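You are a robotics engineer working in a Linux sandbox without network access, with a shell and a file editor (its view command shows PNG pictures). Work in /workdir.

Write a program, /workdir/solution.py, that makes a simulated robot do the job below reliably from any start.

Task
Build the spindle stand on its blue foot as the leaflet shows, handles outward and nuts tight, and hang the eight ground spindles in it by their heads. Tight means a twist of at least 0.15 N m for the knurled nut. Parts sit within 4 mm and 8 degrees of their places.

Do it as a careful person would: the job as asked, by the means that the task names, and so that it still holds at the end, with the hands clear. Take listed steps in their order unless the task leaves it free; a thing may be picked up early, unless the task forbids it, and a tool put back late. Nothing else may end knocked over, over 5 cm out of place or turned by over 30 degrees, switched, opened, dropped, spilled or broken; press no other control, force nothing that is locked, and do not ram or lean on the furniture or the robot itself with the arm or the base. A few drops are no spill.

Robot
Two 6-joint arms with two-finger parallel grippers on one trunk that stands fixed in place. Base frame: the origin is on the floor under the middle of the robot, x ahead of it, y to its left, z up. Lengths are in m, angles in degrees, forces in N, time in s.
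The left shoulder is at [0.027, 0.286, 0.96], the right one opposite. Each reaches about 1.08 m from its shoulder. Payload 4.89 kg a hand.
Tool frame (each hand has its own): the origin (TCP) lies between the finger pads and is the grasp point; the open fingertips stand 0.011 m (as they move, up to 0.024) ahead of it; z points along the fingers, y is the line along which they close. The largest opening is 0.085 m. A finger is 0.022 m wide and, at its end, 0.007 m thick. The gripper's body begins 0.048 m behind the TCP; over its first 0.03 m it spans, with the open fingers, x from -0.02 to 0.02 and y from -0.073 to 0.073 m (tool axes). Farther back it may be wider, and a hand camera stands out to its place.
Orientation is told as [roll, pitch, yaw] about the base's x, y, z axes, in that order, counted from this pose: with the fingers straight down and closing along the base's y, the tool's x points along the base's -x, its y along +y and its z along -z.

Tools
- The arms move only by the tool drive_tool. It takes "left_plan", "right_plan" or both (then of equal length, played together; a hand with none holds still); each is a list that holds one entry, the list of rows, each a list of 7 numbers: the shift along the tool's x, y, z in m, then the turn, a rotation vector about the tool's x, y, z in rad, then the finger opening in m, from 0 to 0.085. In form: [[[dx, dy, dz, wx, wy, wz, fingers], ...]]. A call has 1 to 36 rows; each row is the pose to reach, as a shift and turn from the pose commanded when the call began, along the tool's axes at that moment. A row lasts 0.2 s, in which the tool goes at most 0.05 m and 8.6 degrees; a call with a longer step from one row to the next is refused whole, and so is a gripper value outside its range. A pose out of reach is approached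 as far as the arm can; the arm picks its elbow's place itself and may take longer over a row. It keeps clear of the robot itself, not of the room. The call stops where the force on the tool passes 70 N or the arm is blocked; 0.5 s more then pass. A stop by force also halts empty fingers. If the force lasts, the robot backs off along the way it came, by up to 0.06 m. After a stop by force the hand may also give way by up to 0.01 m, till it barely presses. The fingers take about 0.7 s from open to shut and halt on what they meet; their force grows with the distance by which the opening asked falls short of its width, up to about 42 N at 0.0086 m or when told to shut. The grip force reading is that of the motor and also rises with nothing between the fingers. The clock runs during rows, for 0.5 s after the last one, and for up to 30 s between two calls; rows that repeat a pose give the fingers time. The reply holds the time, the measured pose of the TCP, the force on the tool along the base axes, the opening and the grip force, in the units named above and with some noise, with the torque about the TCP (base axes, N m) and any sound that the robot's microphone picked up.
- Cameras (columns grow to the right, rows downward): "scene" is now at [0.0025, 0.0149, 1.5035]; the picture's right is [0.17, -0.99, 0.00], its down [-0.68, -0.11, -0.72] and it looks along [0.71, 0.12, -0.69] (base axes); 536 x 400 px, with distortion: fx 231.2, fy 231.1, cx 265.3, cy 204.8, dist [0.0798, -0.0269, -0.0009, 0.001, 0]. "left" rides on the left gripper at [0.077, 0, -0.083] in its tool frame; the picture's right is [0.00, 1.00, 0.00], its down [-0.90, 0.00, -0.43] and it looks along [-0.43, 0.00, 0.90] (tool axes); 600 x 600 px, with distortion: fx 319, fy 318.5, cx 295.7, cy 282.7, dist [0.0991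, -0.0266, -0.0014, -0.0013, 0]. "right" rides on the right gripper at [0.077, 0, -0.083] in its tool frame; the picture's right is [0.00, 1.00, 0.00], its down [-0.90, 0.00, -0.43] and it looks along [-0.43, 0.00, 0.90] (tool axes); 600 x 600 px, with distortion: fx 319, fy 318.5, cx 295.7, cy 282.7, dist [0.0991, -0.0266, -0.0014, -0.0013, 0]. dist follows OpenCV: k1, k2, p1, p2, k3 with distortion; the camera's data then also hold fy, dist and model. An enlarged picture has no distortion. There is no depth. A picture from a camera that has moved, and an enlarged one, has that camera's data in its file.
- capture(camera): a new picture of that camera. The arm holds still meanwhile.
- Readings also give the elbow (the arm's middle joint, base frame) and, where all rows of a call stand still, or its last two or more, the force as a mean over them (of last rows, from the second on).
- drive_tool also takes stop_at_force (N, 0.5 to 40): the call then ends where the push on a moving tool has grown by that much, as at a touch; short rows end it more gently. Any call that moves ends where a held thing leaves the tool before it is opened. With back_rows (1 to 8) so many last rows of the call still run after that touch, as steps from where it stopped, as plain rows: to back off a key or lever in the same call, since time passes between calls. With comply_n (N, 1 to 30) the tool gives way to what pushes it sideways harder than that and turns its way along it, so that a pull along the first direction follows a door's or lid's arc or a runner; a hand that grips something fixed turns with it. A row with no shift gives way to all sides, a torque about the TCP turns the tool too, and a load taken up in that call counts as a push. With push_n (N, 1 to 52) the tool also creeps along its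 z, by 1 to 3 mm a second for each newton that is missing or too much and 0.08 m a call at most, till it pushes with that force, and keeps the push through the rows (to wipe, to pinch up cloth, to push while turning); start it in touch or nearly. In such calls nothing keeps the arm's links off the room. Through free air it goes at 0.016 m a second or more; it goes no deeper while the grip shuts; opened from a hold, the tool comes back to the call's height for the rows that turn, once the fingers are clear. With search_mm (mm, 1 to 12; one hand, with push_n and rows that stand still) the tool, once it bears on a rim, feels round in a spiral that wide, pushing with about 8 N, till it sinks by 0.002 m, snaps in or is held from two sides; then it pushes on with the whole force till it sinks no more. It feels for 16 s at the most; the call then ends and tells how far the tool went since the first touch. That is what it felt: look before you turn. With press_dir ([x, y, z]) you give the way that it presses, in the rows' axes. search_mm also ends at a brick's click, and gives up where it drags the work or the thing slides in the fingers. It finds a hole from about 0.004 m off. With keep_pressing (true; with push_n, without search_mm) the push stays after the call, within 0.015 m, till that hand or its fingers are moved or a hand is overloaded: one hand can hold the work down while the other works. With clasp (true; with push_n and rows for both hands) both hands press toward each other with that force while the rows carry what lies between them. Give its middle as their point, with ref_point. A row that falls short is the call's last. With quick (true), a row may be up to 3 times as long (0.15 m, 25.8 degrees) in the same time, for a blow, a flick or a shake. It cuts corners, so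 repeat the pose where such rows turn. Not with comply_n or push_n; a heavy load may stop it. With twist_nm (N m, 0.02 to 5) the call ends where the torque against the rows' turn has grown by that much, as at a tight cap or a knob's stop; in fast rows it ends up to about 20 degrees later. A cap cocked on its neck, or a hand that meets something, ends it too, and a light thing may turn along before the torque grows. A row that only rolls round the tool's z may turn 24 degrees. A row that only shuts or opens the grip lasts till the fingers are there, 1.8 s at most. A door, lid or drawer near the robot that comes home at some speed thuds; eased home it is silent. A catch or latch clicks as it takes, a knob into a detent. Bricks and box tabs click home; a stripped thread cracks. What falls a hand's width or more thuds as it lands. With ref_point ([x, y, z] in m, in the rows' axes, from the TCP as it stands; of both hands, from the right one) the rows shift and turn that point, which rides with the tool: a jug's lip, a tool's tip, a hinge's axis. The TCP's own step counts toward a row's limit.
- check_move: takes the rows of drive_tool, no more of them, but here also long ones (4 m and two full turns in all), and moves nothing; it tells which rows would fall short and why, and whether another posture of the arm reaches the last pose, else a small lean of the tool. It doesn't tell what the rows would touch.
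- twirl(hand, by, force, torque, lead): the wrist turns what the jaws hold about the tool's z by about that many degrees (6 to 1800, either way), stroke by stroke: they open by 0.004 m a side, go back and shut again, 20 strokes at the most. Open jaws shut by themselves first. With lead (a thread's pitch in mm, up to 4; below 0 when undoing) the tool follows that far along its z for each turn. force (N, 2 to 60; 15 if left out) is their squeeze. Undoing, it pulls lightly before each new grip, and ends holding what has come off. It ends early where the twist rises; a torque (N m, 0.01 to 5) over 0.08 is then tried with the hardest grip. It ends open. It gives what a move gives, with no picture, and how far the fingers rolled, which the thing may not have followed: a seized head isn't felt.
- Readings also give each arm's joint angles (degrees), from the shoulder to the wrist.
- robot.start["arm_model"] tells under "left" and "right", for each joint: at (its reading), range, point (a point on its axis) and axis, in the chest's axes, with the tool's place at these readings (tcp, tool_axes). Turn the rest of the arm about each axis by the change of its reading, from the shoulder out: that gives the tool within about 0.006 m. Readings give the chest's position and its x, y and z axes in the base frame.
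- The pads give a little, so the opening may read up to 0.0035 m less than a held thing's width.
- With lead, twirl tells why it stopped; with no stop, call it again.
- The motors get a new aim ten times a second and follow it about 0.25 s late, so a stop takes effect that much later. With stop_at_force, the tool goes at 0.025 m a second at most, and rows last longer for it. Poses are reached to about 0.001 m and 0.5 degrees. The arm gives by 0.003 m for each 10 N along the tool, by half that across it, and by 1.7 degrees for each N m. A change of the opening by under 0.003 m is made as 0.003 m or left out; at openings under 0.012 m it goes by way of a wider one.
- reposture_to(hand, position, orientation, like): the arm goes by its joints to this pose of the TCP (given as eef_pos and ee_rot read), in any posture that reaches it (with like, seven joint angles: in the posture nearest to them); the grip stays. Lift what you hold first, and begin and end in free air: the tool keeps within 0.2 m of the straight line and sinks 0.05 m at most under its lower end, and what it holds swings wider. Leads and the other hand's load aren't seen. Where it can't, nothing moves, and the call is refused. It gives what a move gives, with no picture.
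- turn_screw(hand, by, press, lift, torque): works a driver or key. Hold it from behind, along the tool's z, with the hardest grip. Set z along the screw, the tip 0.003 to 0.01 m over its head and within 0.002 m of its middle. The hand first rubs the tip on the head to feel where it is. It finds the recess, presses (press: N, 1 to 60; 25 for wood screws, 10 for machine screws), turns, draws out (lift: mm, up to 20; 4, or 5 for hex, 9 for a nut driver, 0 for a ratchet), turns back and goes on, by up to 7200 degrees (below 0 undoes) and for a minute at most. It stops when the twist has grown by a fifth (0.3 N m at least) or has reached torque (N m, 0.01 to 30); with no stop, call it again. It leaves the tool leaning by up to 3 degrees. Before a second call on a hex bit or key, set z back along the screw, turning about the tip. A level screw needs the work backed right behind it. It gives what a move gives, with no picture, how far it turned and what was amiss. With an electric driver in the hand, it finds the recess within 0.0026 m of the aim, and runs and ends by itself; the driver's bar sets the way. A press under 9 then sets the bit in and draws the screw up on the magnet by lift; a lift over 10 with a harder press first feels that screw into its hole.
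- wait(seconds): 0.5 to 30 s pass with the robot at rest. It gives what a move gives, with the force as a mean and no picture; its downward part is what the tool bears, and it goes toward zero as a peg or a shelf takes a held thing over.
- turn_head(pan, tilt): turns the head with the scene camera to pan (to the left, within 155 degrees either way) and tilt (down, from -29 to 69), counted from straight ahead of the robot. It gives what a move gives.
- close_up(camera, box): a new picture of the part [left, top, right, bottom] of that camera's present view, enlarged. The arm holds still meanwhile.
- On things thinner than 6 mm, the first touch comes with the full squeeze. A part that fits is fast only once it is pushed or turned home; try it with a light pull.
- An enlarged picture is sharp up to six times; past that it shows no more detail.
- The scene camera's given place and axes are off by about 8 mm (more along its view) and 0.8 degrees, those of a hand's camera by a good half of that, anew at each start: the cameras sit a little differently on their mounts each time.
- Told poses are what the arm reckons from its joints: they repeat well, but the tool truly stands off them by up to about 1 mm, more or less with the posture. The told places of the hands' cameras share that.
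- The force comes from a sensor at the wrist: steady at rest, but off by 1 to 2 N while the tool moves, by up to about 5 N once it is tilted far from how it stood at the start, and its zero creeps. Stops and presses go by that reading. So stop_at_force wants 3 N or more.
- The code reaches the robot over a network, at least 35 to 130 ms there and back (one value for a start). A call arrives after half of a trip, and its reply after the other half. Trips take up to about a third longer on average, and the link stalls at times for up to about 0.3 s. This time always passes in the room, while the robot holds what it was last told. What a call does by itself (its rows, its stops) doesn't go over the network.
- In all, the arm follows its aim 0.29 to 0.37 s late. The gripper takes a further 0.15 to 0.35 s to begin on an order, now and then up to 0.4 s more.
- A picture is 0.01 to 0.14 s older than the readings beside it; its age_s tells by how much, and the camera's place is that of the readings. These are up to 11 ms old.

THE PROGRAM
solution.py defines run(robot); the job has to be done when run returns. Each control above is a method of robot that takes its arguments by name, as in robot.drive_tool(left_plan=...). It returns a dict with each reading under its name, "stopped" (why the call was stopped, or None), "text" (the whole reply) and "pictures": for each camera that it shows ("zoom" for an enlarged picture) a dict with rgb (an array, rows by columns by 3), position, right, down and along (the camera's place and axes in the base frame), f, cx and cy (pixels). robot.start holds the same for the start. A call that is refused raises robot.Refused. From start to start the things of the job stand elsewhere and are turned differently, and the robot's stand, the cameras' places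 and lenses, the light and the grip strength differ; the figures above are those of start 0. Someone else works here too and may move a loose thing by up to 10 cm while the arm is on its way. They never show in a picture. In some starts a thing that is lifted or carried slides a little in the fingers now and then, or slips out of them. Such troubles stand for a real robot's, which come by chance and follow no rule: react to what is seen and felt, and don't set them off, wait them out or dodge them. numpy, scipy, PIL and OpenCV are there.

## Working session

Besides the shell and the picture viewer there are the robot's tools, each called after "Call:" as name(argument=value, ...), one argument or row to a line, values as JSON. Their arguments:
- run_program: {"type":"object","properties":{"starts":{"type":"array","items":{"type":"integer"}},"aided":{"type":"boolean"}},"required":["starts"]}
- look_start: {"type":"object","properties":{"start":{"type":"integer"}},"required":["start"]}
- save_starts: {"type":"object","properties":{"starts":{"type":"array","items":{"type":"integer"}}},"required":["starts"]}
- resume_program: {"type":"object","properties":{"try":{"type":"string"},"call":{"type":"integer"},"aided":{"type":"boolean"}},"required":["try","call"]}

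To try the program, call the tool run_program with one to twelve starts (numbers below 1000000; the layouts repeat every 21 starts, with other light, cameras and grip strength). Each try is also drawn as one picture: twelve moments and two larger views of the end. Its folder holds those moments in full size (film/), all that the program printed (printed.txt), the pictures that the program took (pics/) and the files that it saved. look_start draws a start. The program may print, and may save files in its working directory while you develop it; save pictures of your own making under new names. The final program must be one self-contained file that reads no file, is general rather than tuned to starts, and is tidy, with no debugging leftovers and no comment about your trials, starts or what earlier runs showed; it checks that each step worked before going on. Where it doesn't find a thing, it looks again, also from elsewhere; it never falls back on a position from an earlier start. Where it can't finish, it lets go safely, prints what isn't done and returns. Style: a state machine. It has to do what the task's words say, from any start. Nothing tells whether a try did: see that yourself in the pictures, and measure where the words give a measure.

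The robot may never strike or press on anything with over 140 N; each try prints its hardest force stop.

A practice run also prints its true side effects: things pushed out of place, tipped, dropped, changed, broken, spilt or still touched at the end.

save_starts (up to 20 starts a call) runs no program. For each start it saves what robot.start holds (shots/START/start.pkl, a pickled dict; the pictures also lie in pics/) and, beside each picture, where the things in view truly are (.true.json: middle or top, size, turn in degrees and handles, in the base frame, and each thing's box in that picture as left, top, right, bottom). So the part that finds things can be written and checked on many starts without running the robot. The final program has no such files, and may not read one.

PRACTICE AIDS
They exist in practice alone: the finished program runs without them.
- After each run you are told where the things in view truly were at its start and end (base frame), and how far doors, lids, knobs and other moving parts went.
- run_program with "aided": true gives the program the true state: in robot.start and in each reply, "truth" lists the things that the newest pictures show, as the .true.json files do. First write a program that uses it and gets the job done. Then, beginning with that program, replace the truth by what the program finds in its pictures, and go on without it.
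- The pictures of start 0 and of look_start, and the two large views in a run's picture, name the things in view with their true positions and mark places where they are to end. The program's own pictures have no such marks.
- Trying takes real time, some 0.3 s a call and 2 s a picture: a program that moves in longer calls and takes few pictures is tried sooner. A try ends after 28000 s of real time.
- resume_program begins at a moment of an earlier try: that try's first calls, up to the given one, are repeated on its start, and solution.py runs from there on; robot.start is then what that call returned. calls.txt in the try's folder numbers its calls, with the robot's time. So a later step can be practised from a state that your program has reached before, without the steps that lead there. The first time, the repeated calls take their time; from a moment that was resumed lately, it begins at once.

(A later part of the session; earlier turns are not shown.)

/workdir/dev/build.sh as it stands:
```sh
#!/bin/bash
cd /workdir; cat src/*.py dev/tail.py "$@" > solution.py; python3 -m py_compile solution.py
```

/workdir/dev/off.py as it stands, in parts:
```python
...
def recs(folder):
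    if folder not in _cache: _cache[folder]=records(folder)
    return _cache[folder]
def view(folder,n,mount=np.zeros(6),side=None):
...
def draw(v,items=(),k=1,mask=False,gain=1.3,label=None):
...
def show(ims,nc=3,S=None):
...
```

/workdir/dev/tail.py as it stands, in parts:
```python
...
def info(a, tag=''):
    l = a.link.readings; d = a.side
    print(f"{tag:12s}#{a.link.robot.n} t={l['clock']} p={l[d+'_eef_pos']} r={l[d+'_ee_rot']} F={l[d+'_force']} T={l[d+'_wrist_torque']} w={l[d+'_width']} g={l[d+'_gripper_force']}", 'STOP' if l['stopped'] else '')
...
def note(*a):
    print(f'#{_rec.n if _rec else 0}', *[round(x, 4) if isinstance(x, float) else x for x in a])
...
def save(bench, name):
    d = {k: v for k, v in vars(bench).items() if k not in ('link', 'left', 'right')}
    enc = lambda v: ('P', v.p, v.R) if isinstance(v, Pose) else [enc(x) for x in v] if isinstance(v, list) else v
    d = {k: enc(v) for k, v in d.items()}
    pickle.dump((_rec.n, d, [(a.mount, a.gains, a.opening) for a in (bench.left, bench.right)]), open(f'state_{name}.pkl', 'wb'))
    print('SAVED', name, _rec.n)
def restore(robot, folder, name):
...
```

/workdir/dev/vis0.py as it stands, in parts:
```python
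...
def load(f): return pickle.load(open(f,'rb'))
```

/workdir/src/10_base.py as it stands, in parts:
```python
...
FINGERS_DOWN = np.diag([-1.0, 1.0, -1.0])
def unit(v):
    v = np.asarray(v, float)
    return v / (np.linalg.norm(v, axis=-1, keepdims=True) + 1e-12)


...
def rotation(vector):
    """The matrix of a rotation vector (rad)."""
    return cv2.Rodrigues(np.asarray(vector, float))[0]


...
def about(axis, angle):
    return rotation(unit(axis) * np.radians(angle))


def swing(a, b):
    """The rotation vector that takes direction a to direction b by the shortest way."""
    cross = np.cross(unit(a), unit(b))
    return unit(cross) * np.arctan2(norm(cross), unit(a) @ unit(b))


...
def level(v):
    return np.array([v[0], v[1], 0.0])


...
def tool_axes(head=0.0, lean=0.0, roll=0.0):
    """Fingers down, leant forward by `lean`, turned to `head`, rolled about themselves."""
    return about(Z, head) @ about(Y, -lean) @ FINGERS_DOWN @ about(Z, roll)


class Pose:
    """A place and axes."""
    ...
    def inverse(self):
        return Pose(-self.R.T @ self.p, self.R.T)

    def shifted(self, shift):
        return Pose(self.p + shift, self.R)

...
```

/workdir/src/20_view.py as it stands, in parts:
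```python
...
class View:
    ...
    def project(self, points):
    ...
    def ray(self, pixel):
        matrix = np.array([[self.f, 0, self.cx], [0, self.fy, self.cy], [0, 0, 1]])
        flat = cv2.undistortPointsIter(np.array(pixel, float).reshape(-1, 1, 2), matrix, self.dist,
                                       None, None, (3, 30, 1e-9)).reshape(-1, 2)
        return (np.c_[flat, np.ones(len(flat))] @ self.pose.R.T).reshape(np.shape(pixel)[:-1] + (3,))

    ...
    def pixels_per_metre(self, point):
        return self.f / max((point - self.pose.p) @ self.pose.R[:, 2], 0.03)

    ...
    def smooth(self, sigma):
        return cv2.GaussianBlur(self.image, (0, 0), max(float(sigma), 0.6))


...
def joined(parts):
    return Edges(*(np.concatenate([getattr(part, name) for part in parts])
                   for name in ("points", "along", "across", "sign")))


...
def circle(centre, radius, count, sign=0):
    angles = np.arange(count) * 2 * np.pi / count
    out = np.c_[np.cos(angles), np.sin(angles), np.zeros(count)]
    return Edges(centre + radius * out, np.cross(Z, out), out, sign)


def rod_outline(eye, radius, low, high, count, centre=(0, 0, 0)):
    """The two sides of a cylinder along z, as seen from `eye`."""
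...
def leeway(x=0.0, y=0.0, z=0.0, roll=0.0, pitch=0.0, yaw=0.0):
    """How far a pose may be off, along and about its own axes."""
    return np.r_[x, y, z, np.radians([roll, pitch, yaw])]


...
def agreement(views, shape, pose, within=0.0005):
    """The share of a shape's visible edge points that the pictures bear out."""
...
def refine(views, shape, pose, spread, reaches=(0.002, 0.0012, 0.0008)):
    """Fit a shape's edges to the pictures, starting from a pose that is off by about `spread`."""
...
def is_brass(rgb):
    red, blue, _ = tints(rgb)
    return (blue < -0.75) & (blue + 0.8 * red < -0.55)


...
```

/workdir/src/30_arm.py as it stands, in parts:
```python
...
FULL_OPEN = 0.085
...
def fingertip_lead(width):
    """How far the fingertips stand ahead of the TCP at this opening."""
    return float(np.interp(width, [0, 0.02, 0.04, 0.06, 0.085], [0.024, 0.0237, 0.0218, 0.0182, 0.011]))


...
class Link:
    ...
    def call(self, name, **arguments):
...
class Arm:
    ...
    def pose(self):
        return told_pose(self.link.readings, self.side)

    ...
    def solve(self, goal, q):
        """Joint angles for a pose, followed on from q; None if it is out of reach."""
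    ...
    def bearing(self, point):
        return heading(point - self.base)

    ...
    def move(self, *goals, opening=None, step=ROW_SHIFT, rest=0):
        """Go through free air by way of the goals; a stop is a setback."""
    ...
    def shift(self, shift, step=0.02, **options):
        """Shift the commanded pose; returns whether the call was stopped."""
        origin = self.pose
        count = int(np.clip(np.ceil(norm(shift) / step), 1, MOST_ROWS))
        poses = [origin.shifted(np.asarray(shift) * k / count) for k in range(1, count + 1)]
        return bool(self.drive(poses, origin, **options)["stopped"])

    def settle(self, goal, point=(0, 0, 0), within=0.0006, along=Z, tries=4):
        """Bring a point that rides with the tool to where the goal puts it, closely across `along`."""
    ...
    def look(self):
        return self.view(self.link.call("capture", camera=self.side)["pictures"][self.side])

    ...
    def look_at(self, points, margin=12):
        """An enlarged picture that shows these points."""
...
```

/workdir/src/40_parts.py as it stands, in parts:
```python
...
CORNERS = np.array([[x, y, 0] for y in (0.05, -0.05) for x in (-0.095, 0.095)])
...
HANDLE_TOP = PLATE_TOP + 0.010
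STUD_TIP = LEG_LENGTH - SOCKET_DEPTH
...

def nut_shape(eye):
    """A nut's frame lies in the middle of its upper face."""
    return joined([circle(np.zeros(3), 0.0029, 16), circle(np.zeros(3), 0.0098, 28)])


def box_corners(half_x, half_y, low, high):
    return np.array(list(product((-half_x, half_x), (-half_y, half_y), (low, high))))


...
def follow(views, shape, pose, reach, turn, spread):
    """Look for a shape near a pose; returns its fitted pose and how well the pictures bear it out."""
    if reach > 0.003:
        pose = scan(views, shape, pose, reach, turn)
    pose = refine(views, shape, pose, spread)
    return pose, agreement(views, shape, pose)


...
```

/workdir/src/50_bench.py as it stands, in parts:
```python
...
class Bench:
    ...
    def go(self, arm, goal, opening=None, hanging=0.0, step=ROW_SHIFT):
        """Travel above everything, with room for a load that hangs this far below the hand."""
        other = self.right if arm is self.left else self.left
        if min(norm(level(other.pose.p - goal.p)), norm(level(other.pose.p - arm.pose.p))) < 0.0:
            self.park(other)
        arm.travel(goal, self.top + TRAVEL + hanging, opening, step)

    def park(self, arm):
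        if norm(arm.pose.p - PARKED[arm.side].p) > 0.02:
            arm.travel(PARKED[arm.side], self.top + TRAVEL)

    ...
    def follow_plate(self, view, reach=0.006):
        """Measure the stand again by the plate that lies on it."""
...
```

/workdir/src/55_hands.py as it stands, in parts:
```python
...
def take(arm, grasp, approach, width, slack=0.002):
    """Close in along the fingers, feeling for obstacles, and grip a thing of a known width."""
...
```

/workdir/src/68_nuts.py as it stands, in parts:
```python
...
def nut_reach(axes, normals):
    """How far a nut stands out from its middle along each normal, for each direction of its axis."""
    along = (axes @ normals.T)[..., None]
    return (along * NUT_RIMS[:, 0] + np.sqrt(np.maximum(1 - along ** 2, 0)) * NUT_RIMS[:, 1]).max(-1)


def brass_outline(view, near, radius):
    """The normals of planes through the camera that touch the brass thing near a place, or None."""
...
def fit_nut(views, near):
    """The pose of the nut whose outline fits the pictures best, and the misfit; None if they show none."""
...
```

View /workdir/pics/m.png

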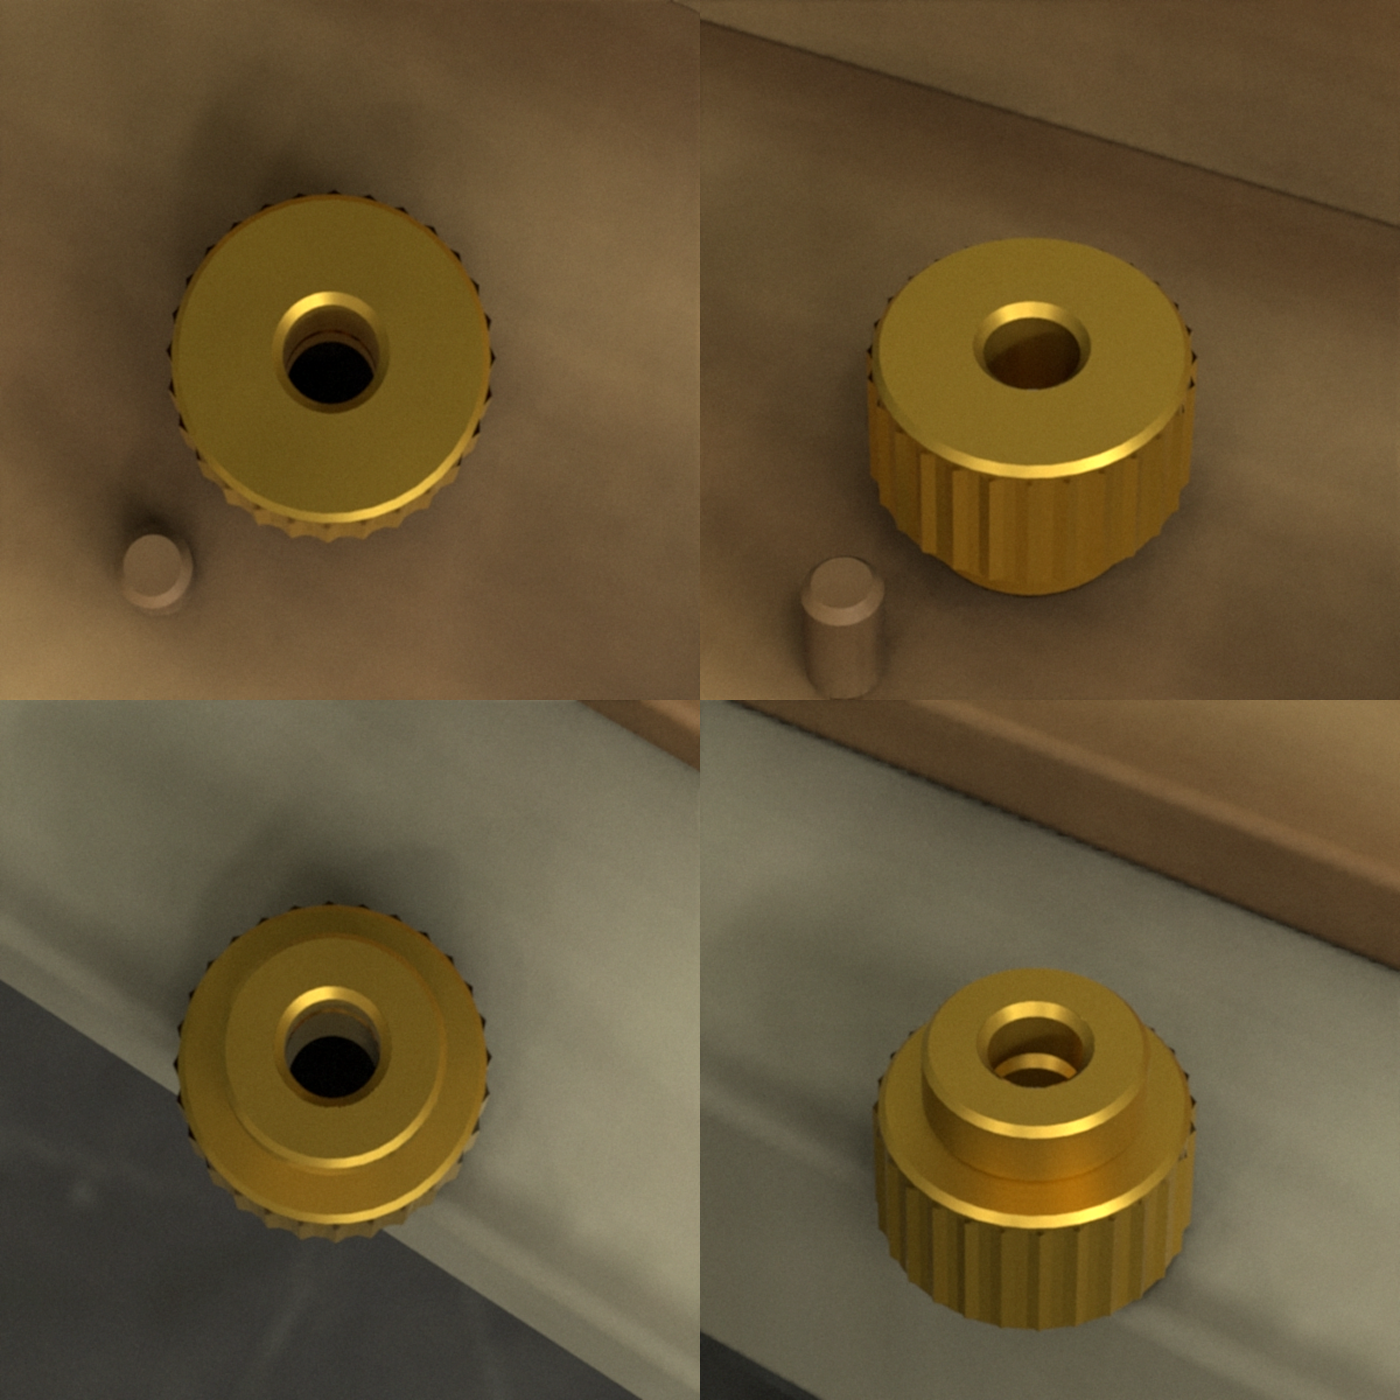

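```bash
cd /workdir && cat > dev/t.py <<'E'
exec(open('/workdir/dev/off.py').read())
n,d,arms=pickle.load(open(f'/workdir/runs/010_start1/state_foot.pkl','rb')); M=arms[0][0]; MR=arms[1][0]
f='013_start1'; ims=[]
print([t for k,name,kw,r in recs(f) if k==201 for t in r['truth'] if 'nut' in t['name']])
from scipy.optimize import least_squares
data=[]
for ks,c,ax in (((204,207),[0.662,-0.156,0.76],Z),((210,213),[0.574,-0.11,0.747],-Z)):
    vs=[view(f,k,MR) for k in ks]
    data.append([(v,brass_outline(v,np.array(c),0.02)) for v in vs]+[np.array(c),ax])
def rims(x):
    R,H,c,r,E,c2=x
    return np.array([(H,R-c-0.0002),(H-c,R),(c-H,R),(-E+c2,r),(-E,r-c2)])
def res(x):
    global NUT_RIMS
    NUT_RIMS=rims([x[0],x[1],0.0006,x[2],0.016-x[1],0.0005]); out=[]
    for j,(a,b,c,ax) in enumerate(data):
        p=c+x[3+3*j:6+3*j]
        for v,nn in (a,b):
            out.append(nn@v.pose.p-nut_reach(ax[None],nn)[0]-nn@p)
    return np.concatenate(out)*1e3
s=least_squares(res,[0.011,0.0055,0.0075,0,0,0,0,0,0],x_scale=1e-3,loss='soft_l1',f_scale=0.1)
print(s.x*1e3,np.round(res(s.x).reshape(4,-1),2))
for j,(a,b,c,ax) in enumerate(data):
    p,e=fit_nut([a[0],b[0]],c); print(p.p,p.R[:,2],p.tilt,e*1e3)
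    P=Pose(c+s.x[3+3*j:6+3*j],rotation(swing(Z,ax+1e-6*X)))
    for v,_ in (a,b):
        pts=np.vstack([circle(z*Z,r,60).points for z,r in list(NUT_RIMS)+[(NUT_RIMS[0,0],0.0038),(NUT_RIMS[-1,0],0.0038)]])
        ims.append(draw(v,[P(pts)]))
show(ims,2,700)
E
python3 dev/t.py
```

```text
[{'name': 'knurled nut', 'centre': [0.574, -0.11, 0.748], 'size': [0.022, 0.022, 0.016], 'yaw': 20.0, 'tilt': 180, 'foot_top_z': [0.74, 0.756]}]
[11.0532  5.4488  7.9188 -0.0233  0.8327 -0.669   0.8044  0.7699 -3.3729] [[-0.    0.02 -0.02  0.01 -0.02  0.01 -0.02 -0.05 -0.02  0.11  0.05 -0.03 -0.08 -0.01 -0.04 -0.2  -0.02  0.06  0.03  0.18  0.16  0.22  0.16  0.13  0.1   0.08  0.14  0.1   0.13  0.11]
 [ 0.09  0.17  0.13  0.12  0.12  0.17  0.27  0.29  0.43  0.38  0.36  0.27  0.2   0.09  0.11  0.04  0.02 -0.    0.11  0.08  0.14  0.11  0.16  0.   -0.1  -0.14 -0.1  -0.08 -0.    0.08]
 [-0.41 -0.28 -0.29 -0.28 -0.26 -0.22 -0.18 -0.23 -0.12  0.01 -0.06 -0.27 -0.27 -0.22 -0.28 -0.38 -0.31 -0.2  -0.11  0.03  0.26  0.3   0.06  0.03  0.03 -0.02 -0.12 -0.19 -0.25 -0.28]
 [-0.07  0.02 -0.02 -0.03  0.01  0.04  0.09  0.08  0.2   0.08  0.08  0.06 -0.02 -0.1  -0.09 -0.24 -0.14 -0.17 -0.15 -0.15 -0.06 -0.01  0.04 -0.04 -0.03 -0.12 -0.08 -0.11 -0.07  0.01]]
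#0    reverse 0.207
[ 0.662  -0.1552  0.7593] [-0.033   0.0302  0.999 ] 2.5625587330084905 0.12131027932288946
#0    reverse 0.1355
[ 0.575  -0.1093  0.7439] [ 0.1508  0.0216 -0.9883] 171.23939373482597 0.09021589899332923
```

View /workdir/pics/m.png

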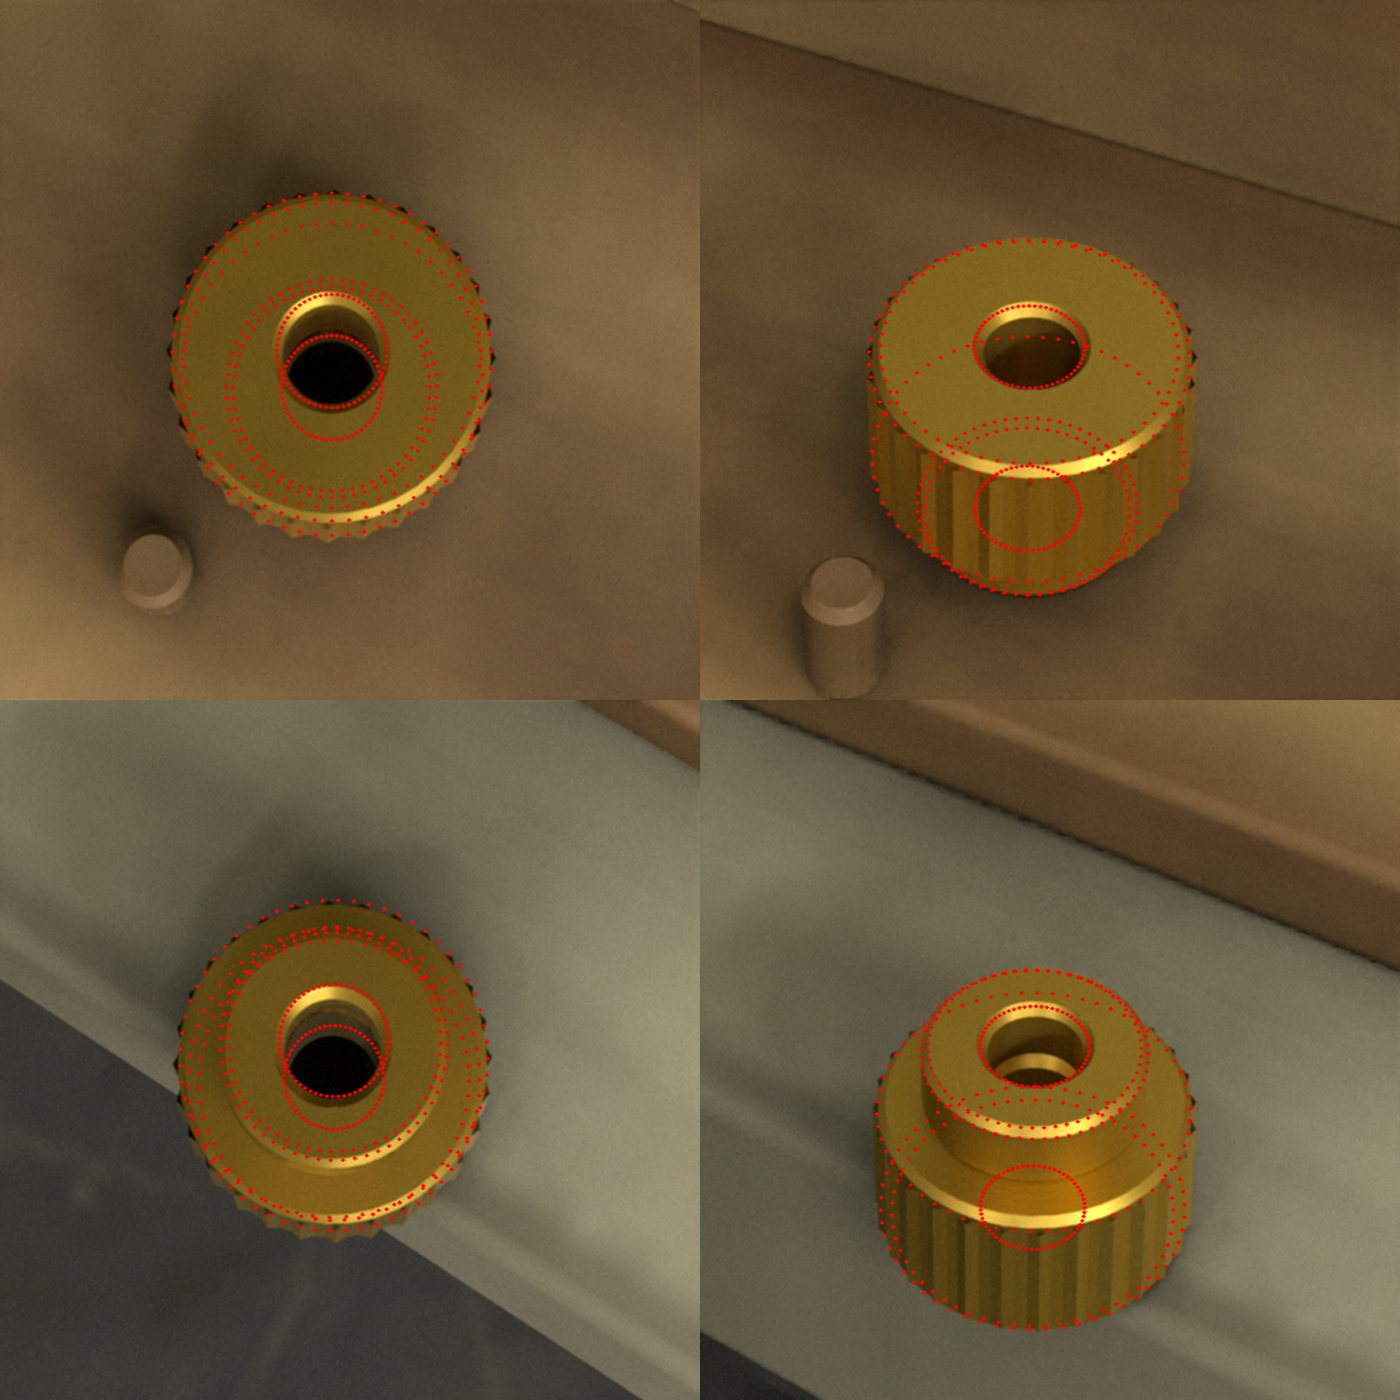

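```bash
cd /workdir && cat > dev/nuts_tab.py <<'E'
import json,glob,pickle,numpy as np
for s in range(20):
    T={}
    for c in ['scene','left','right']:
        for t in json.load(open(f'shots/{s}/pics/000_{c}.true.json'))['things']:
            T[(t['name'],tuple(t['centre']))]=t
    legs=[t for t in T.values() if 'leg' in t['name']]; sp=[t for t in T.values() if 'spindle' in t['name']]
    c=np.mean([t['centre'] for t in legs],0); yaw=legs[0]['yaw']+90; yaw=(yaw+45)%90-45
    a=np.radians(yaw); R=np.array([[np.cos(a),np.sin(a)],[-np.sin(a),np.cos(a)]])
    st=pickle.load(open(f'shots/{s}/start.pkl','rb'))
    print(s,'rack',np.round(c[:2],3),yaw,len(legs),len(sp),'foot',[(t['centre'][:2],t['yaw']) for t in T.values() if 'foot' in t['name']])
    for t in T.values():
        if 'nut' in t['name']: print('     ',np.round(R@(np.array(t['centre'][:2])-c[:2]),3),t['centre'][2],t['yaw'],t['tilt'],t['foot_top_z'],'dL %.2f'%np.hypot(t['centre'][0]-.06,t['centre'][1]-.42))
E
python3 dev/nuts_tab.py
```

```text
0 rack [ 0.772 -0.184] 1.0 4 8 foot [([0.812, 0.118], -110.0)]
1 rack [ 0.715 -0.18 ] 0.0 4 8 foot [([0.782, 0.113], 154.0)]
2 rack [ 0.79  -0.146] -3.0 4 8 foot [([0.805, 0.167], 117.0)]
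3 rack [ 0.715 -0.13 ] 0.0 4 8 foot [([0.75, 0.158], 154.0)]
4 rack [ 0.766 -0.135] -8.0 4 8 foot [([0.828, 0.169], 28.0)]
5 rack [ 0.765 -0.08 ] 0.0 4 8 foot [([0.824, 0.244], 16.0)]
6 rack [ 0.707 -0.085] -2.0 4 8 foot [([0.696, 0.176], 176.0)]
7 rack [ 0.77  -0.121] 7.0 4 8 foot [([0.878, 0.189], -93.0)]
8 rack [ 0.765 -0.08 ] 0.0 4 8 foot [([0.832, 0.227], -160.0)]
9 rack [ 0.74  -0.168] 8.0 4 8 foot [([0.744, 0.143], 6.0)]
10 rack [ 0.658 -0.183] -3.0 4 8 foot [([0.755, 0.131], -87.0)]
11 rack [ 0.765 -0.03 ] 0.0 4 8 foot [([0.83, 0.255], -22.0)]
12 rack [ 0.666 -0.18 ] 10.0 4 8 foot [([0.711, 0.136], 14.0)]
13 rack [ 0.765 -0.08 ] 0.0 4 8 foot [([0.838, 0.186], -176.0)]
14 rack [ 0.699 -0.067] -6.0 4 8 foot [([0.743, 0.229], -84.0)]
15 rack [ 0.723 -0.043] -2.0 4 8 foot [([0.715, 0.264], 109.0)]
16 rack [ 0.78  -0.128] -6.0 4 8 foot [([0.816, 0.163], -87.0)]
17 rack [ 0.68  -0.189] 2.0 4 8 foot [([0.69, 0.083], 167.0)]
18 rack [ 0.766 -0.168] 3.0 4 8 foot [([0.848, 0.126], 87.0)]
19 rack [ 0.792 -0.138] 0.0 4 8 foot [([0.83, 0.175], 9.0)]
```

```bash
cd /workdir && cat runs/010_start1/printed.txt | cut -c1-260 | head -90; cat runs/012_start1/printed.txt | cut -c1-260| head -30;  cat runs/013_start1/printed.txt | cut -c1-260 | head -50; tail -2 runs/010_start1/calls.txt | cut -c1-200
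```

```text
#3 foot [0.7848 0.1111 0.774 ] -26.3449
#15 calibrated left 6 [-0.2297  0.221   1.1317] [0.4023 0.1212 0.0368] [0.7834 0.1128 0.7735] -26.259 0.0003
#19 rack [ 0.6994 -0.1832  0.7495] 0.0 0.6323
#20 place [0.6994 0.1248 0.7735] [0.6994 0.1248 0.7735] -90.0
#26 slid 0.024 [-0.04 -0.17  0.07]
#30 foot [0.7016 0.1264 0.7735] -90.3661 [([0.7, 0.127, 0.757], 90.0, 0)]
#45 calibrated right 6 [0.8581 4.3949 9.0563] [-0.5975 -0.0429 -0.4056] [0.6997 0.1273 0.7724] -90.2499 0.0004
SAVED foot 46
#48 legs [ 0.7159 -0.1809  0.7495] -0.2256 [(array([ 0.7163, -0.0909,  0.7495]), np.float64(0.93)), (array([ 0.716 , -0.1509,  0.7495]), np.float64(0.91)), (array([ 0.7158, -0.2109,  0.7495]), np.float64(0.89)), (array([ 0.7156, -0.2709,  0.7495]), np.float64(
#48 [([0.715, -0.09, 0.83], -90.0, 0), ([0.715, -0.15, 0.83], -90.0, 0), ([0.715, -0.21, 0.83], -90.0, 0), ([0.715, -0.27, 0.83], -90.0, 0)]
#50 leg [ 0.7163 -0.0904  0.7495] -0.2256 0.8704
#59 hover [0.7514 0.2214 0.7735] 0.9844 leg moved [ 0.6456 -0.7862  1.0287] 0.1795 0.8261
#60 aim [-0.0805 -0.1143  3.1276]
#61 down True [ 0.2841  0.4866 -6.5517] [ 0.1  1.2 -2.9]
#62 touch [0.7516 0.2217 0.7735] [ 0.291   0.178  -0.0002] 0.625 1.0
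   [63 drive_tool] the left tool went since the first touch: [0.0001, 0.0003, -0.0002]
#64 home [  0.6629   0.1906 -22.652 ] [-0.3 -1.  -1. ]
#67 seated [ -0.0173  -0.0761 -29.7928] 0.2303 0.9444
#69 leg [ 0.716  -0.1505  0.7495] -0.2256 0.9259
#75 hover [0.7505 0.0314 0.7735] 0.9688 leg moved [-0.0157  0.4009 -1.1425] 0.1517 0.875
#79 aim [-0.4098 -0.1511  2.4757]
#80 down True [-0.2092  0.4567 -2.6241] [-1.1  0.7 -2.2]
#81 touch [0.7507 0.0319 0.7735] [ 0.1636 -0.2486  0.0019] 0.6562 1.0
   [82 drive_tool] the left tool went since the first touch: [-0.0003, 0.0005, -0.0001]
#83 home [  0.6236  -0.3269 -28.8969] [ 3.4 -2.2 12.9]
#86 seated [  0.0289  -0.2853 -29.2234] 0.1488 0.8333
#88 leg [ 0.7158 -0.2105  0.7495] -0.2256 0.9074
#97 hover [0.6508 0.2212 0.7735] 0.9062 leg moved [ 0.5099 -0.5292  0.9108] 0.4563 1.0
#101 aim [-0.0863 -0.5722  3.3524]
#102 down True [-0.0168  0.1294 -0.6585] [-1.1  1.  -2.3]
#103 touch [0.651  0.2214 0.7735] [ 0.1161 -0.118  -0.0001] 0.6094 1.0
   [104 drive_tool] the left tool went since the first touch: [-0.0004, 0.0001, -0.0002]
#105 home [  0.8053  -0.1177 -28.5767] [ 0.8 -0.2 14.5]
#108 seated [ -0.0131  -0.2389 -29.966 ] 0.2251 0.7778
#110 leg [ 0.7156 -0.2704  0.7495] -0.2256 0.7778
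#117 hover [0.6507 0.0307 0.7735] 0.9844 leg moved [0.6424 0.5501 0.7325] 0.4555 0.9783
#118 aim [-0.0601  0.1256  2.8307]
#119 down False [ 0.1399  0.2256 -9.8693] [-0.9  0.5 -1.8]
#120 home [  0.2705   0.0351 -29.5584] [-2.   1.4  7.1]
#123 seated [  0.0092   0.023  -29.5944] 0.057 0.8333
SAVED legs 123
#125 plate 0.9121 [0.8476 0.4376 0.7777] -86.1793 0.0623 0.6023
#127 plate close [0.8486 0.438  0.7776] -86.2858 0.9195
Traceback (most recent call last):
  File "solution.py", line 1388, in run
    held=fetch_plate(b); seat_plate(b,held)
  File "solution.py", line 1243, in fetch_plate
    raise Setback("the fingers met something")
<run_path>.Setback: the fingers met something
#125 plate 0.9089 [0.8478 0.4376 0.7777] -86.1899 0.0978 0.5909
#127 plate 0.8874 [0.8487 0.4373 0.7777] -86.2603 0.0521 0.8295
#129 plate close [0.8487 0.4379 0.7774] -86.1947 0.9007
#132 pinched 0.0253 0.0265 [-3.1  0.3  3.3] [ 0.02 -1.05 -0.02]
#134 tipped 0.0065 [-0.9  0.7  0. ] [-0.07 -0.9  -0.17]
#136 lifted 0.006 [-1.6  0.7 -5.1] [-0.04 -0.34 -0.08]
#140 stand by right [0.6997 0.1268 0.773 ] -90.1736 0.6055
#142 plate in hand [-5.2292  0.1055 -1.0726] -0.0671 0.0072 0.5511 0.0053
#146 plate in hand [-0.0921  0.8868 -1.0908] -0.0608 0.2367 0.7784 0.001
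#147 lowered [ -0.5999   0.9845 106.1544] [-2.5  0.5 -1. ] [ 0.   -0.2  -0.06]
#150 plate seated [ -0.2396   1.1877 105.7362] 0.1585 0.6818
SAVED plate 152
#154 handle [0.7132 0.4187 0.7565] -84.0 0.7561
#158 handle [0.7132 0.4187 0.7565] -84.0 0.7655
#158   fit [0.7128 0.4173 0.758 ] -82.4484 0.4475 0.75
#158   fit [0.712  0.4171 0.7503] -81.2019 11.219 0.5062
#158   fit [0.7119 0.4167 0.7509] -82.8216 9.3718 0.5312
#158   fit [0.7127 0.4173 0.7582] -82.4308 11.1955 0.6875
#158   fit [0.7126 0.4173 0.7589] -82.4956 10.4783 0.6875
#158 grasp [0.7128 0.4172 0.7733] 0.0774
#160 handle close [-0.1922  0.3237  0.0028] 0.9487
#166 stand by plate [-0.2151  0.071   0.    ] 0.0716 1.0
#166 handle in hand [-0.2364 -0.8599  0.3208] 0.144 0.971
#169 lowered [ 0.4453 -0.031  -0.8934] [ 0.3 -0.2  1.4] [0.06 0.17 0.  ]
#172 handle seated [ 0.0791 -0.0012 -0.4365] 0.3571 0.7625
#174 handle [0.6526 0.5748 0.7565] -138.0 0.7247
#178 handle [0.6506 0.5748 0.7565] -138.0 0.7609
#178   fit [0.6501 0.5729 0.7592] -138.0419 1.4954 0.5812
#178   fit [0.65  0.574 0.756] -139.4081 6.7596 0.6062
#178   fit [0.6494 0.5715 0.7687] -136.0156 9.7096 0.5062
#178   fit [0.6504 0.5728 0.7588] -137.8 21.5102 0.5188
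#178   fit [0.6508 0.5735 0.7589] -138.779 13.8481 0.5938
#178 grasp [0.6488 0.5754 0.7711] 0.0726
#180 handle close [0.4624 0.3682 0.0021] 0.8846
#188 stand by plate [-0.4344 -0.43    0.    ] -0.0347 0.9524
#188 handle in hand [ 2.7399 -0.6536 -0.3374] 0.4768 0.7808
#193 lowered [-0.3576 -0.3578 -1.2144] [ 0.1 -1.1  3.4] [0.11 0.2  0.03]
#196 handle seated [ 0.0794 -0.1206 -0.2404] 0.7443 0.6875
SAVED handles 196
[([0.574, -0.11, 0.748], 20.0, 180)]
128 270.1 s drive_tool
129 270.9 s drive_tool
```

```bash
cd /workdir && python3 - <<'E'
import re
s=open('src/40_parts.py').read()
a=s.index('def nut_shape'); b=s.index('def box_corners')
s=s[:a]+s[b:]
open('src/40_parts.py','w').write(s)
E
cat > src/68_nuts.py <<'E'


# ---------------------------------------------------------------- step 5: the nuts

# A nut's frame lies in the middle of its knurl, z pointing away from the collar.
KNURL_RADIUS, KNURL_HALF, COLLAR_RADIUS, COLLAR_END = 0.011, 0.0055, 0.0078, 0.0105
NUT_RIMS = np.array([(KNURL_HALF, 0.0103), (KNURL_HALF - 0.0006, KNURL_RADIUS), (0.0006 - KNURL_HALF, KNURL_RADIUS),
                     (0.0005 - COLLAR_END, COLLAR_RADIUS), (-COLLAR_END, 0.0073)])
NUT_WIDTH = 2 * KNURL_RADIUS


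def nut_shape(eye):
    """The rims of a nut that show from the eye, and the sides of its knurl."""
    def arc(z, radius, count, least):
        rim = circle(z * Z, radius, count)
        return rim[rim.across @ unit(level(eye)) > least]

    parts = [rod_outline(eye, KNURL_RADIUS, -KNURL_HALF, KNURL_HALF, 3)]
    steep = abs(unit(eye)[2])
    if steep < 0.2:
        parts += [arc(KNURL_HALF, 0.0106, 32, 0), arc(-KNURL_HALF, 0.0106, 32, 0), arc(-COLLAR_END, 0.0075, 24, 0.3)]
    elif eye[2] > 0:
        parts += [arc(KNURL_HALF, 0.0106, 32, -2), arc(KNURL_HALF, 0.0037, 24, -2), arc(-0.005, KNURL_RADIUS, 32, 0.2)]
    else:
        parts += [arc(-COLLAR_END, 0.0075, 24, -2), arc(-COLLAR_END, 0.0037, 24, -2),
                  arc(-KNURL_HALF, 0.0106, 32, -0.6), arc(0.005, KNURL_RADIUS, 32, 0.2)]
    return joined(parts)


def nut_reach(axes, normals):
    """How far a nut stands out from its middle along each normal, for each direction of its axis."""
    along = (axes @ normals.T)[..., None]
    return (along * NUT_RIMS[:, 0] + np.sqrt(np.maximum(1 - along ** 2, 0)) * NUT_RIMS[:, 1]).max(-1)


def brass_outline(view, near, radius):
    """The normals of planes through the camera that touch the brass thing near a place, or None."""
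    scale, middle = view.pixels_per_metre(near), view.project(near)
    rows, columns = np.indices(view.clear.shape)
    away = np.hypot(columns - middle[0], rows - middle[1])
    mask = is_brass(view.smooth(0.0002 * scale)) & (away < radius * scale) & (view.clear > 0)
    size = max(int(0.0012 * scale), 2)
    mask = cv2.morphologyEx(mask.astype(np.uint8), cv2.MORPH_OPEN, np.ones((size | 1,) * 2, np.uint8))
    labels = cv2.connectedComponents(mask)[1]
    counts = np.bincount(labels[(away < 0.012 * scale) & (labels > 0)], minlength=1)
    if counts.max() < (0.008 * scale) ** 2:
        return None
    hull = cv2.convexHull(np.argwhere(labels == counts.argmax())[:, ::-1].astype(np.float32))[:, 0]
    rays, sight = unit(view.ray(hull)), unit(near - view.pose.p)
    flat = rays / (rays @ sight)[:, None] - sight
    first = unit(np.cross(sight, view.pose.R[:, 0]))
    outward = np.array([about(sight, angle) @ first for angle in range(0, 360, 12)])
    return unit(outward - (flat @ outward.T).max(0)[:, None] * sight)


def nut_guesses(views, near):
    """Some unlike poses of a nut whose outline fits the brass in the pictures, the best first."""
    count = 2000
    height = 1 - (2 * np.arange(count) + 1) / count
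    turn = np.arange(count) * np.pi * (3 - np.sqrt(5))
    axes = np.c_[np.sqrt(1 - height ** 2)[:, None] * np.c_[np.cos(turn), np.sin(turn)], height]
    for radius in (0.024, 0.016):
        outlines = [(view, brass_outline(view, near, radius)) for view in views]
        outlines = [(view, normals) for view, normals in outlines if normals is not None]
        if len(outlines) < 2:
            return []
        normals = np.vstack([normals for _, normals in outlines])
        aims = np.concatenate([normals @ view.pose.p for view, normals in outlines]) - nut_reach(axes, normals)
        weights = np.ones_like(aims)
        for _ in range(6):
            middles = np.linalg.solve(np.einsum("kn,ni,nj->kij", weights, normals, normals),
                                      ((weights * aims) @ normals)[..., None])[..., 0]
            misses = middles @ normals.T - aims
            weights = 1 / (1 + (misses / 0.0004) ** 2)
        misfits = np.minimum(np.abs(misses), 0.001).mean(1)
        near = middles[misfits.argmin()]
    guesses = []
    for _ in range(6):
        best = misfits.argmin()
        guesses.append((Pose(middles[best], rotation(swing(Z, axes[best]))), misfits[best]))
        misfits[axes @ axes[best] > 0.88] = np.inf
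    return guesses


def fit_nut(views, near):
    """The pose of the nut near a place, and how well the pictures bear it out."""
    best = (None, 0.0)
    for guess, misfit in nut_guesses(views, near):
        nut = refine(views, nut_shape, guess, leeway(0.001, 0.001, 0.001, 6, 6), (0.0012, 0.0007))
        share = agreement(views, nut_shape, nut, 0.0004)
        note("    nut guess", guess.R[:, 2], round(misfit * 1e3, 2), "->", nut.R[:, 2], round(share, 2))
        if share - 500 * misfit > best[1]:
            best = (nut, share - 500 * misfit)
    return best
E
cat > dev/t.py <<'E'
exec(open('/workdir/dev/off.py').read())
n,d,arms=pickle.load(open(f'/workdir/runs/010_start1/state_foot.pkl','rb')); M=arms[0][0]; MR=arms[1][0]
f='013_start1'; ims=[]
for ks,c in (((204,207),[0.662,-0.156,0.76]),((210,213),[0.574,-0.11,0.75])):
    vs=[view(f,k,MR) for k in ks]; t=time.time()
    p,e=fit_nut(vs,np.array(c)); print(p.p,p.R[:,2],p.tilt,e,time.time()-t)
    for v in vs: ims.append(draw(v,[(nut_shape,p)]))
ims+= [draw(view(f,198,M)),draw(view(f,201,MR))]
show(ims,3,600)
E
python3 dev/t.py
```

```text
#0     nut guess [0.0316 0.     0.9995] 0.15 -> [-0.0307 -0.0645  0.9974] 0.86
#0     nut guess [-0.0301 -0.0098 -0.9995] 0.23 -> [ 0.0227  0.0113 -0.9997] 0.59
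#0     nut guess [-0.2883 -0.7036  0.6495] 0.28 -> [-0.2872 -0.7521  0.5932] 0.56
#0     nut guess [ 0.4643  0.0173 -0.8855] 0.29 -> [ 0.4545  0.023  -0.8905] 0.47
#0     nut guess [-0.4479  0.0327  0.8935] 0.29 -> [-0.3973  0.0207  0.9174] 0.6
#0     nut guess [ 0.7821  0.5089 -0.3595] 0.3 -> [ 0.7859  0.5203 -0.334 ] 0.51
[ 0.6621 -0.1552  0.7591] [-0.0307 -0.0645  0.9974] 4.098669568785639 0.7890595972728234 0.27909278869628906
#0     nut guess [ 0.0938  0.0132 -0.9955] 0.09 -> [ 0.0642  0.0397 -0.9971] 0.87
#0     nut guess [-0.0933 -0.0165  0.9955] 0.15 -> [-0.0904  0.0008  0.9959] 0.87
#0     nut guess [-0.7827 -0.562   0.2675] 0.29 -> [-0.7924 -0.5495  0.2648] 0.62
#0     nut guess [ 0.8862  0.3664 -0.2835] 0.32 -> [ 0.8875  0.3605 -0.2872] 0.6
#0     nut guess [-0.1286 -0.7379  0.6625] 0.37 -> [-0.0976 -0.7609  0.6415] 0.59
#0     nut guess [ 0.7345 -0.5456 -0.4035] 0.37 -> [ 0.7239 -0.5438 -0.4245] 0.51
[ 0.5748 -0.1093  0.7441] [ 0.0642  0.0397 -0.9971] 175.6707532408506 0.822485392953798 0.2697570323944092
```

View /workdir/pics/m.png

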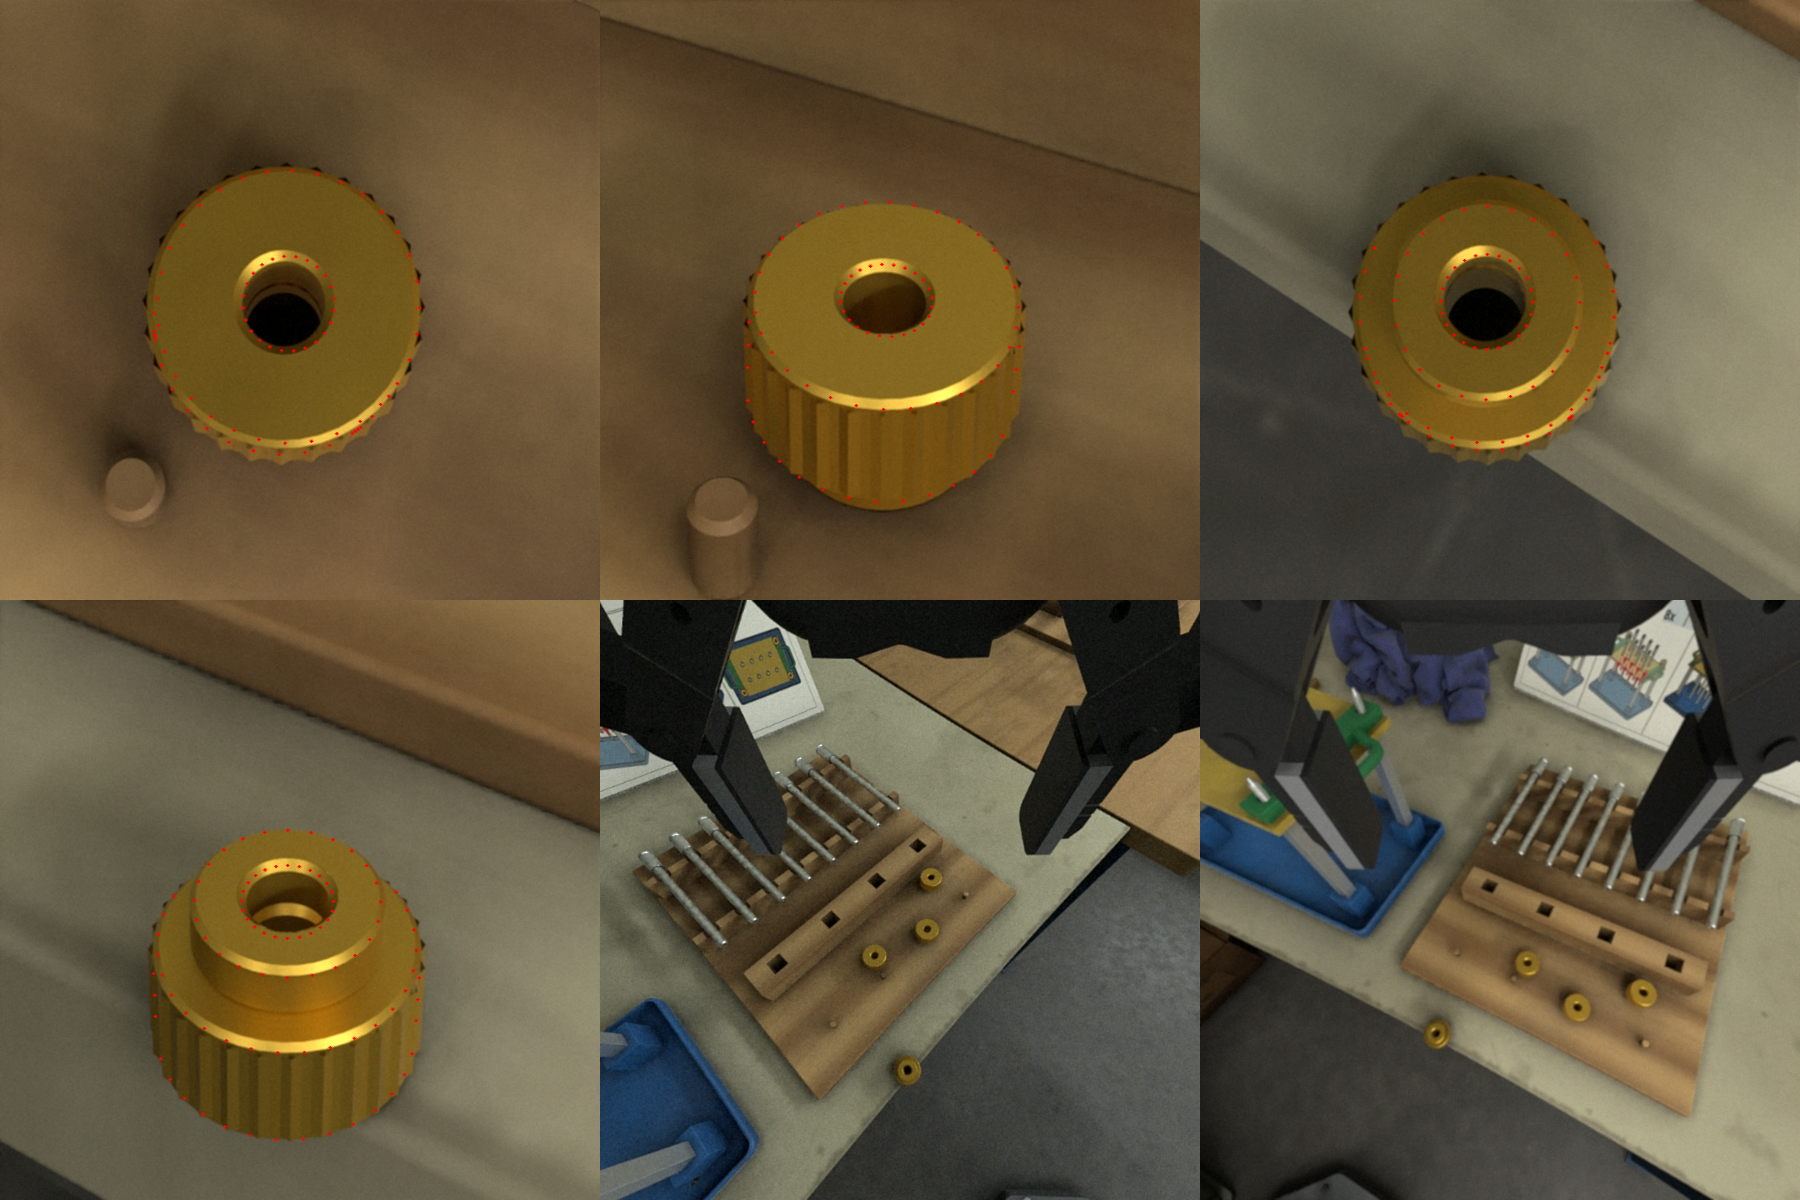

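```bash
cd /workdir && cat > dev/e5.py <<'E'
def run(robot):
    b=restore(robot,'013_start1','handles'); L,R=b.left,b.right
    b.go(L,Pose([0.55,0.12,1.02],tool_axes(0)),0.03)
    for p,h in (([0.5,-0.22,1.0],90),):
        R.move(Pose(p,tool_axes(h,75,0)),opening=FULL_OPEN); R.look()
    L.move(Pose([0.55,0.12,1.02],tool_axes(90))); R.look()
    b.park(R)
    nut=Pose([0.662,-0.156,b.top+0.01+COLLAR_END])
    def grasp_of(nut): return Pose(nut.p+(fingertip_lead(NUT_WIDTH)-KNURL_HALF)*Z,tool_axes(L.bearing(nut.p)))
    b.go(L,grasp_of(nut).shifted(0.03*Z),0.036)
    v=L.look_at([nut.p],45)
    seen,share=follow([v],nut_shape,nut,0.005,0,leeway(0.002,0.002)); note('nut',seen.p,share)
    take(L,grasp_of(seen),0.03,NUT_WIDTH); info(L,'took')
    held=L.pose.inverse()@Pose(seen.p,L.pose.R@FINGERS_DOWN)
    L.shift(0.03*Z,step=0.01)
    save(b,'nut')
    c=CORNERS[2]
    def over(h): return Pose(b.stand(c+(STUD_TIP+COLLAR_END+h)*Z),about(Z,L.bearing(b.stand(c))))@held.inverse()
    b.go(L,over(0.015))
    v=L.look(); b.follow_plate(v)
    v=L.look_at([(L.pose@held).p,b.stand(c+STUD_TIP*Z)],45)
    seen,share=follow([v],nut_shape,L.pose@held,0,0,leeway(0.001,0.0005)); note('in hand',(seen.p-(L.pose@held).p)*1e3,share)
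    held=L.pose.inverse()@seen
    L.settle(over(0.002),held.p,within=0.0003)
    def where(t): note(t,((L.pose@held).p-b.stand(c+(HANDLE_TOP+COLLAR_END)*Z))*1e3); info(L)
    where('over')
    L.shift(-0.014*Z,step=0.003,stop_at_force=5); where('down')
    L.look_at([(L.pose@held).p,b.stand(c+STUD_TIP*Z)],45)
    for k in range(5):
        r=b.link.call('twirl',hand='left',by=1800,force=15,torque=0.25,lead=1); print(r['text']); where('twirl'); print({k:v for k,v in r.items() if not k.startswith(('left','right','text','truth'))})
        L.look_at([(L.pose@held).p,b.stand(c+STUD_TIP*Z)],45)
        if r['stopped']: break
    L.opening=0.036; L.shift(0.04*Z); L.look()
E
dev/build.sh dev/e5.py
```

```text
(no output)
```

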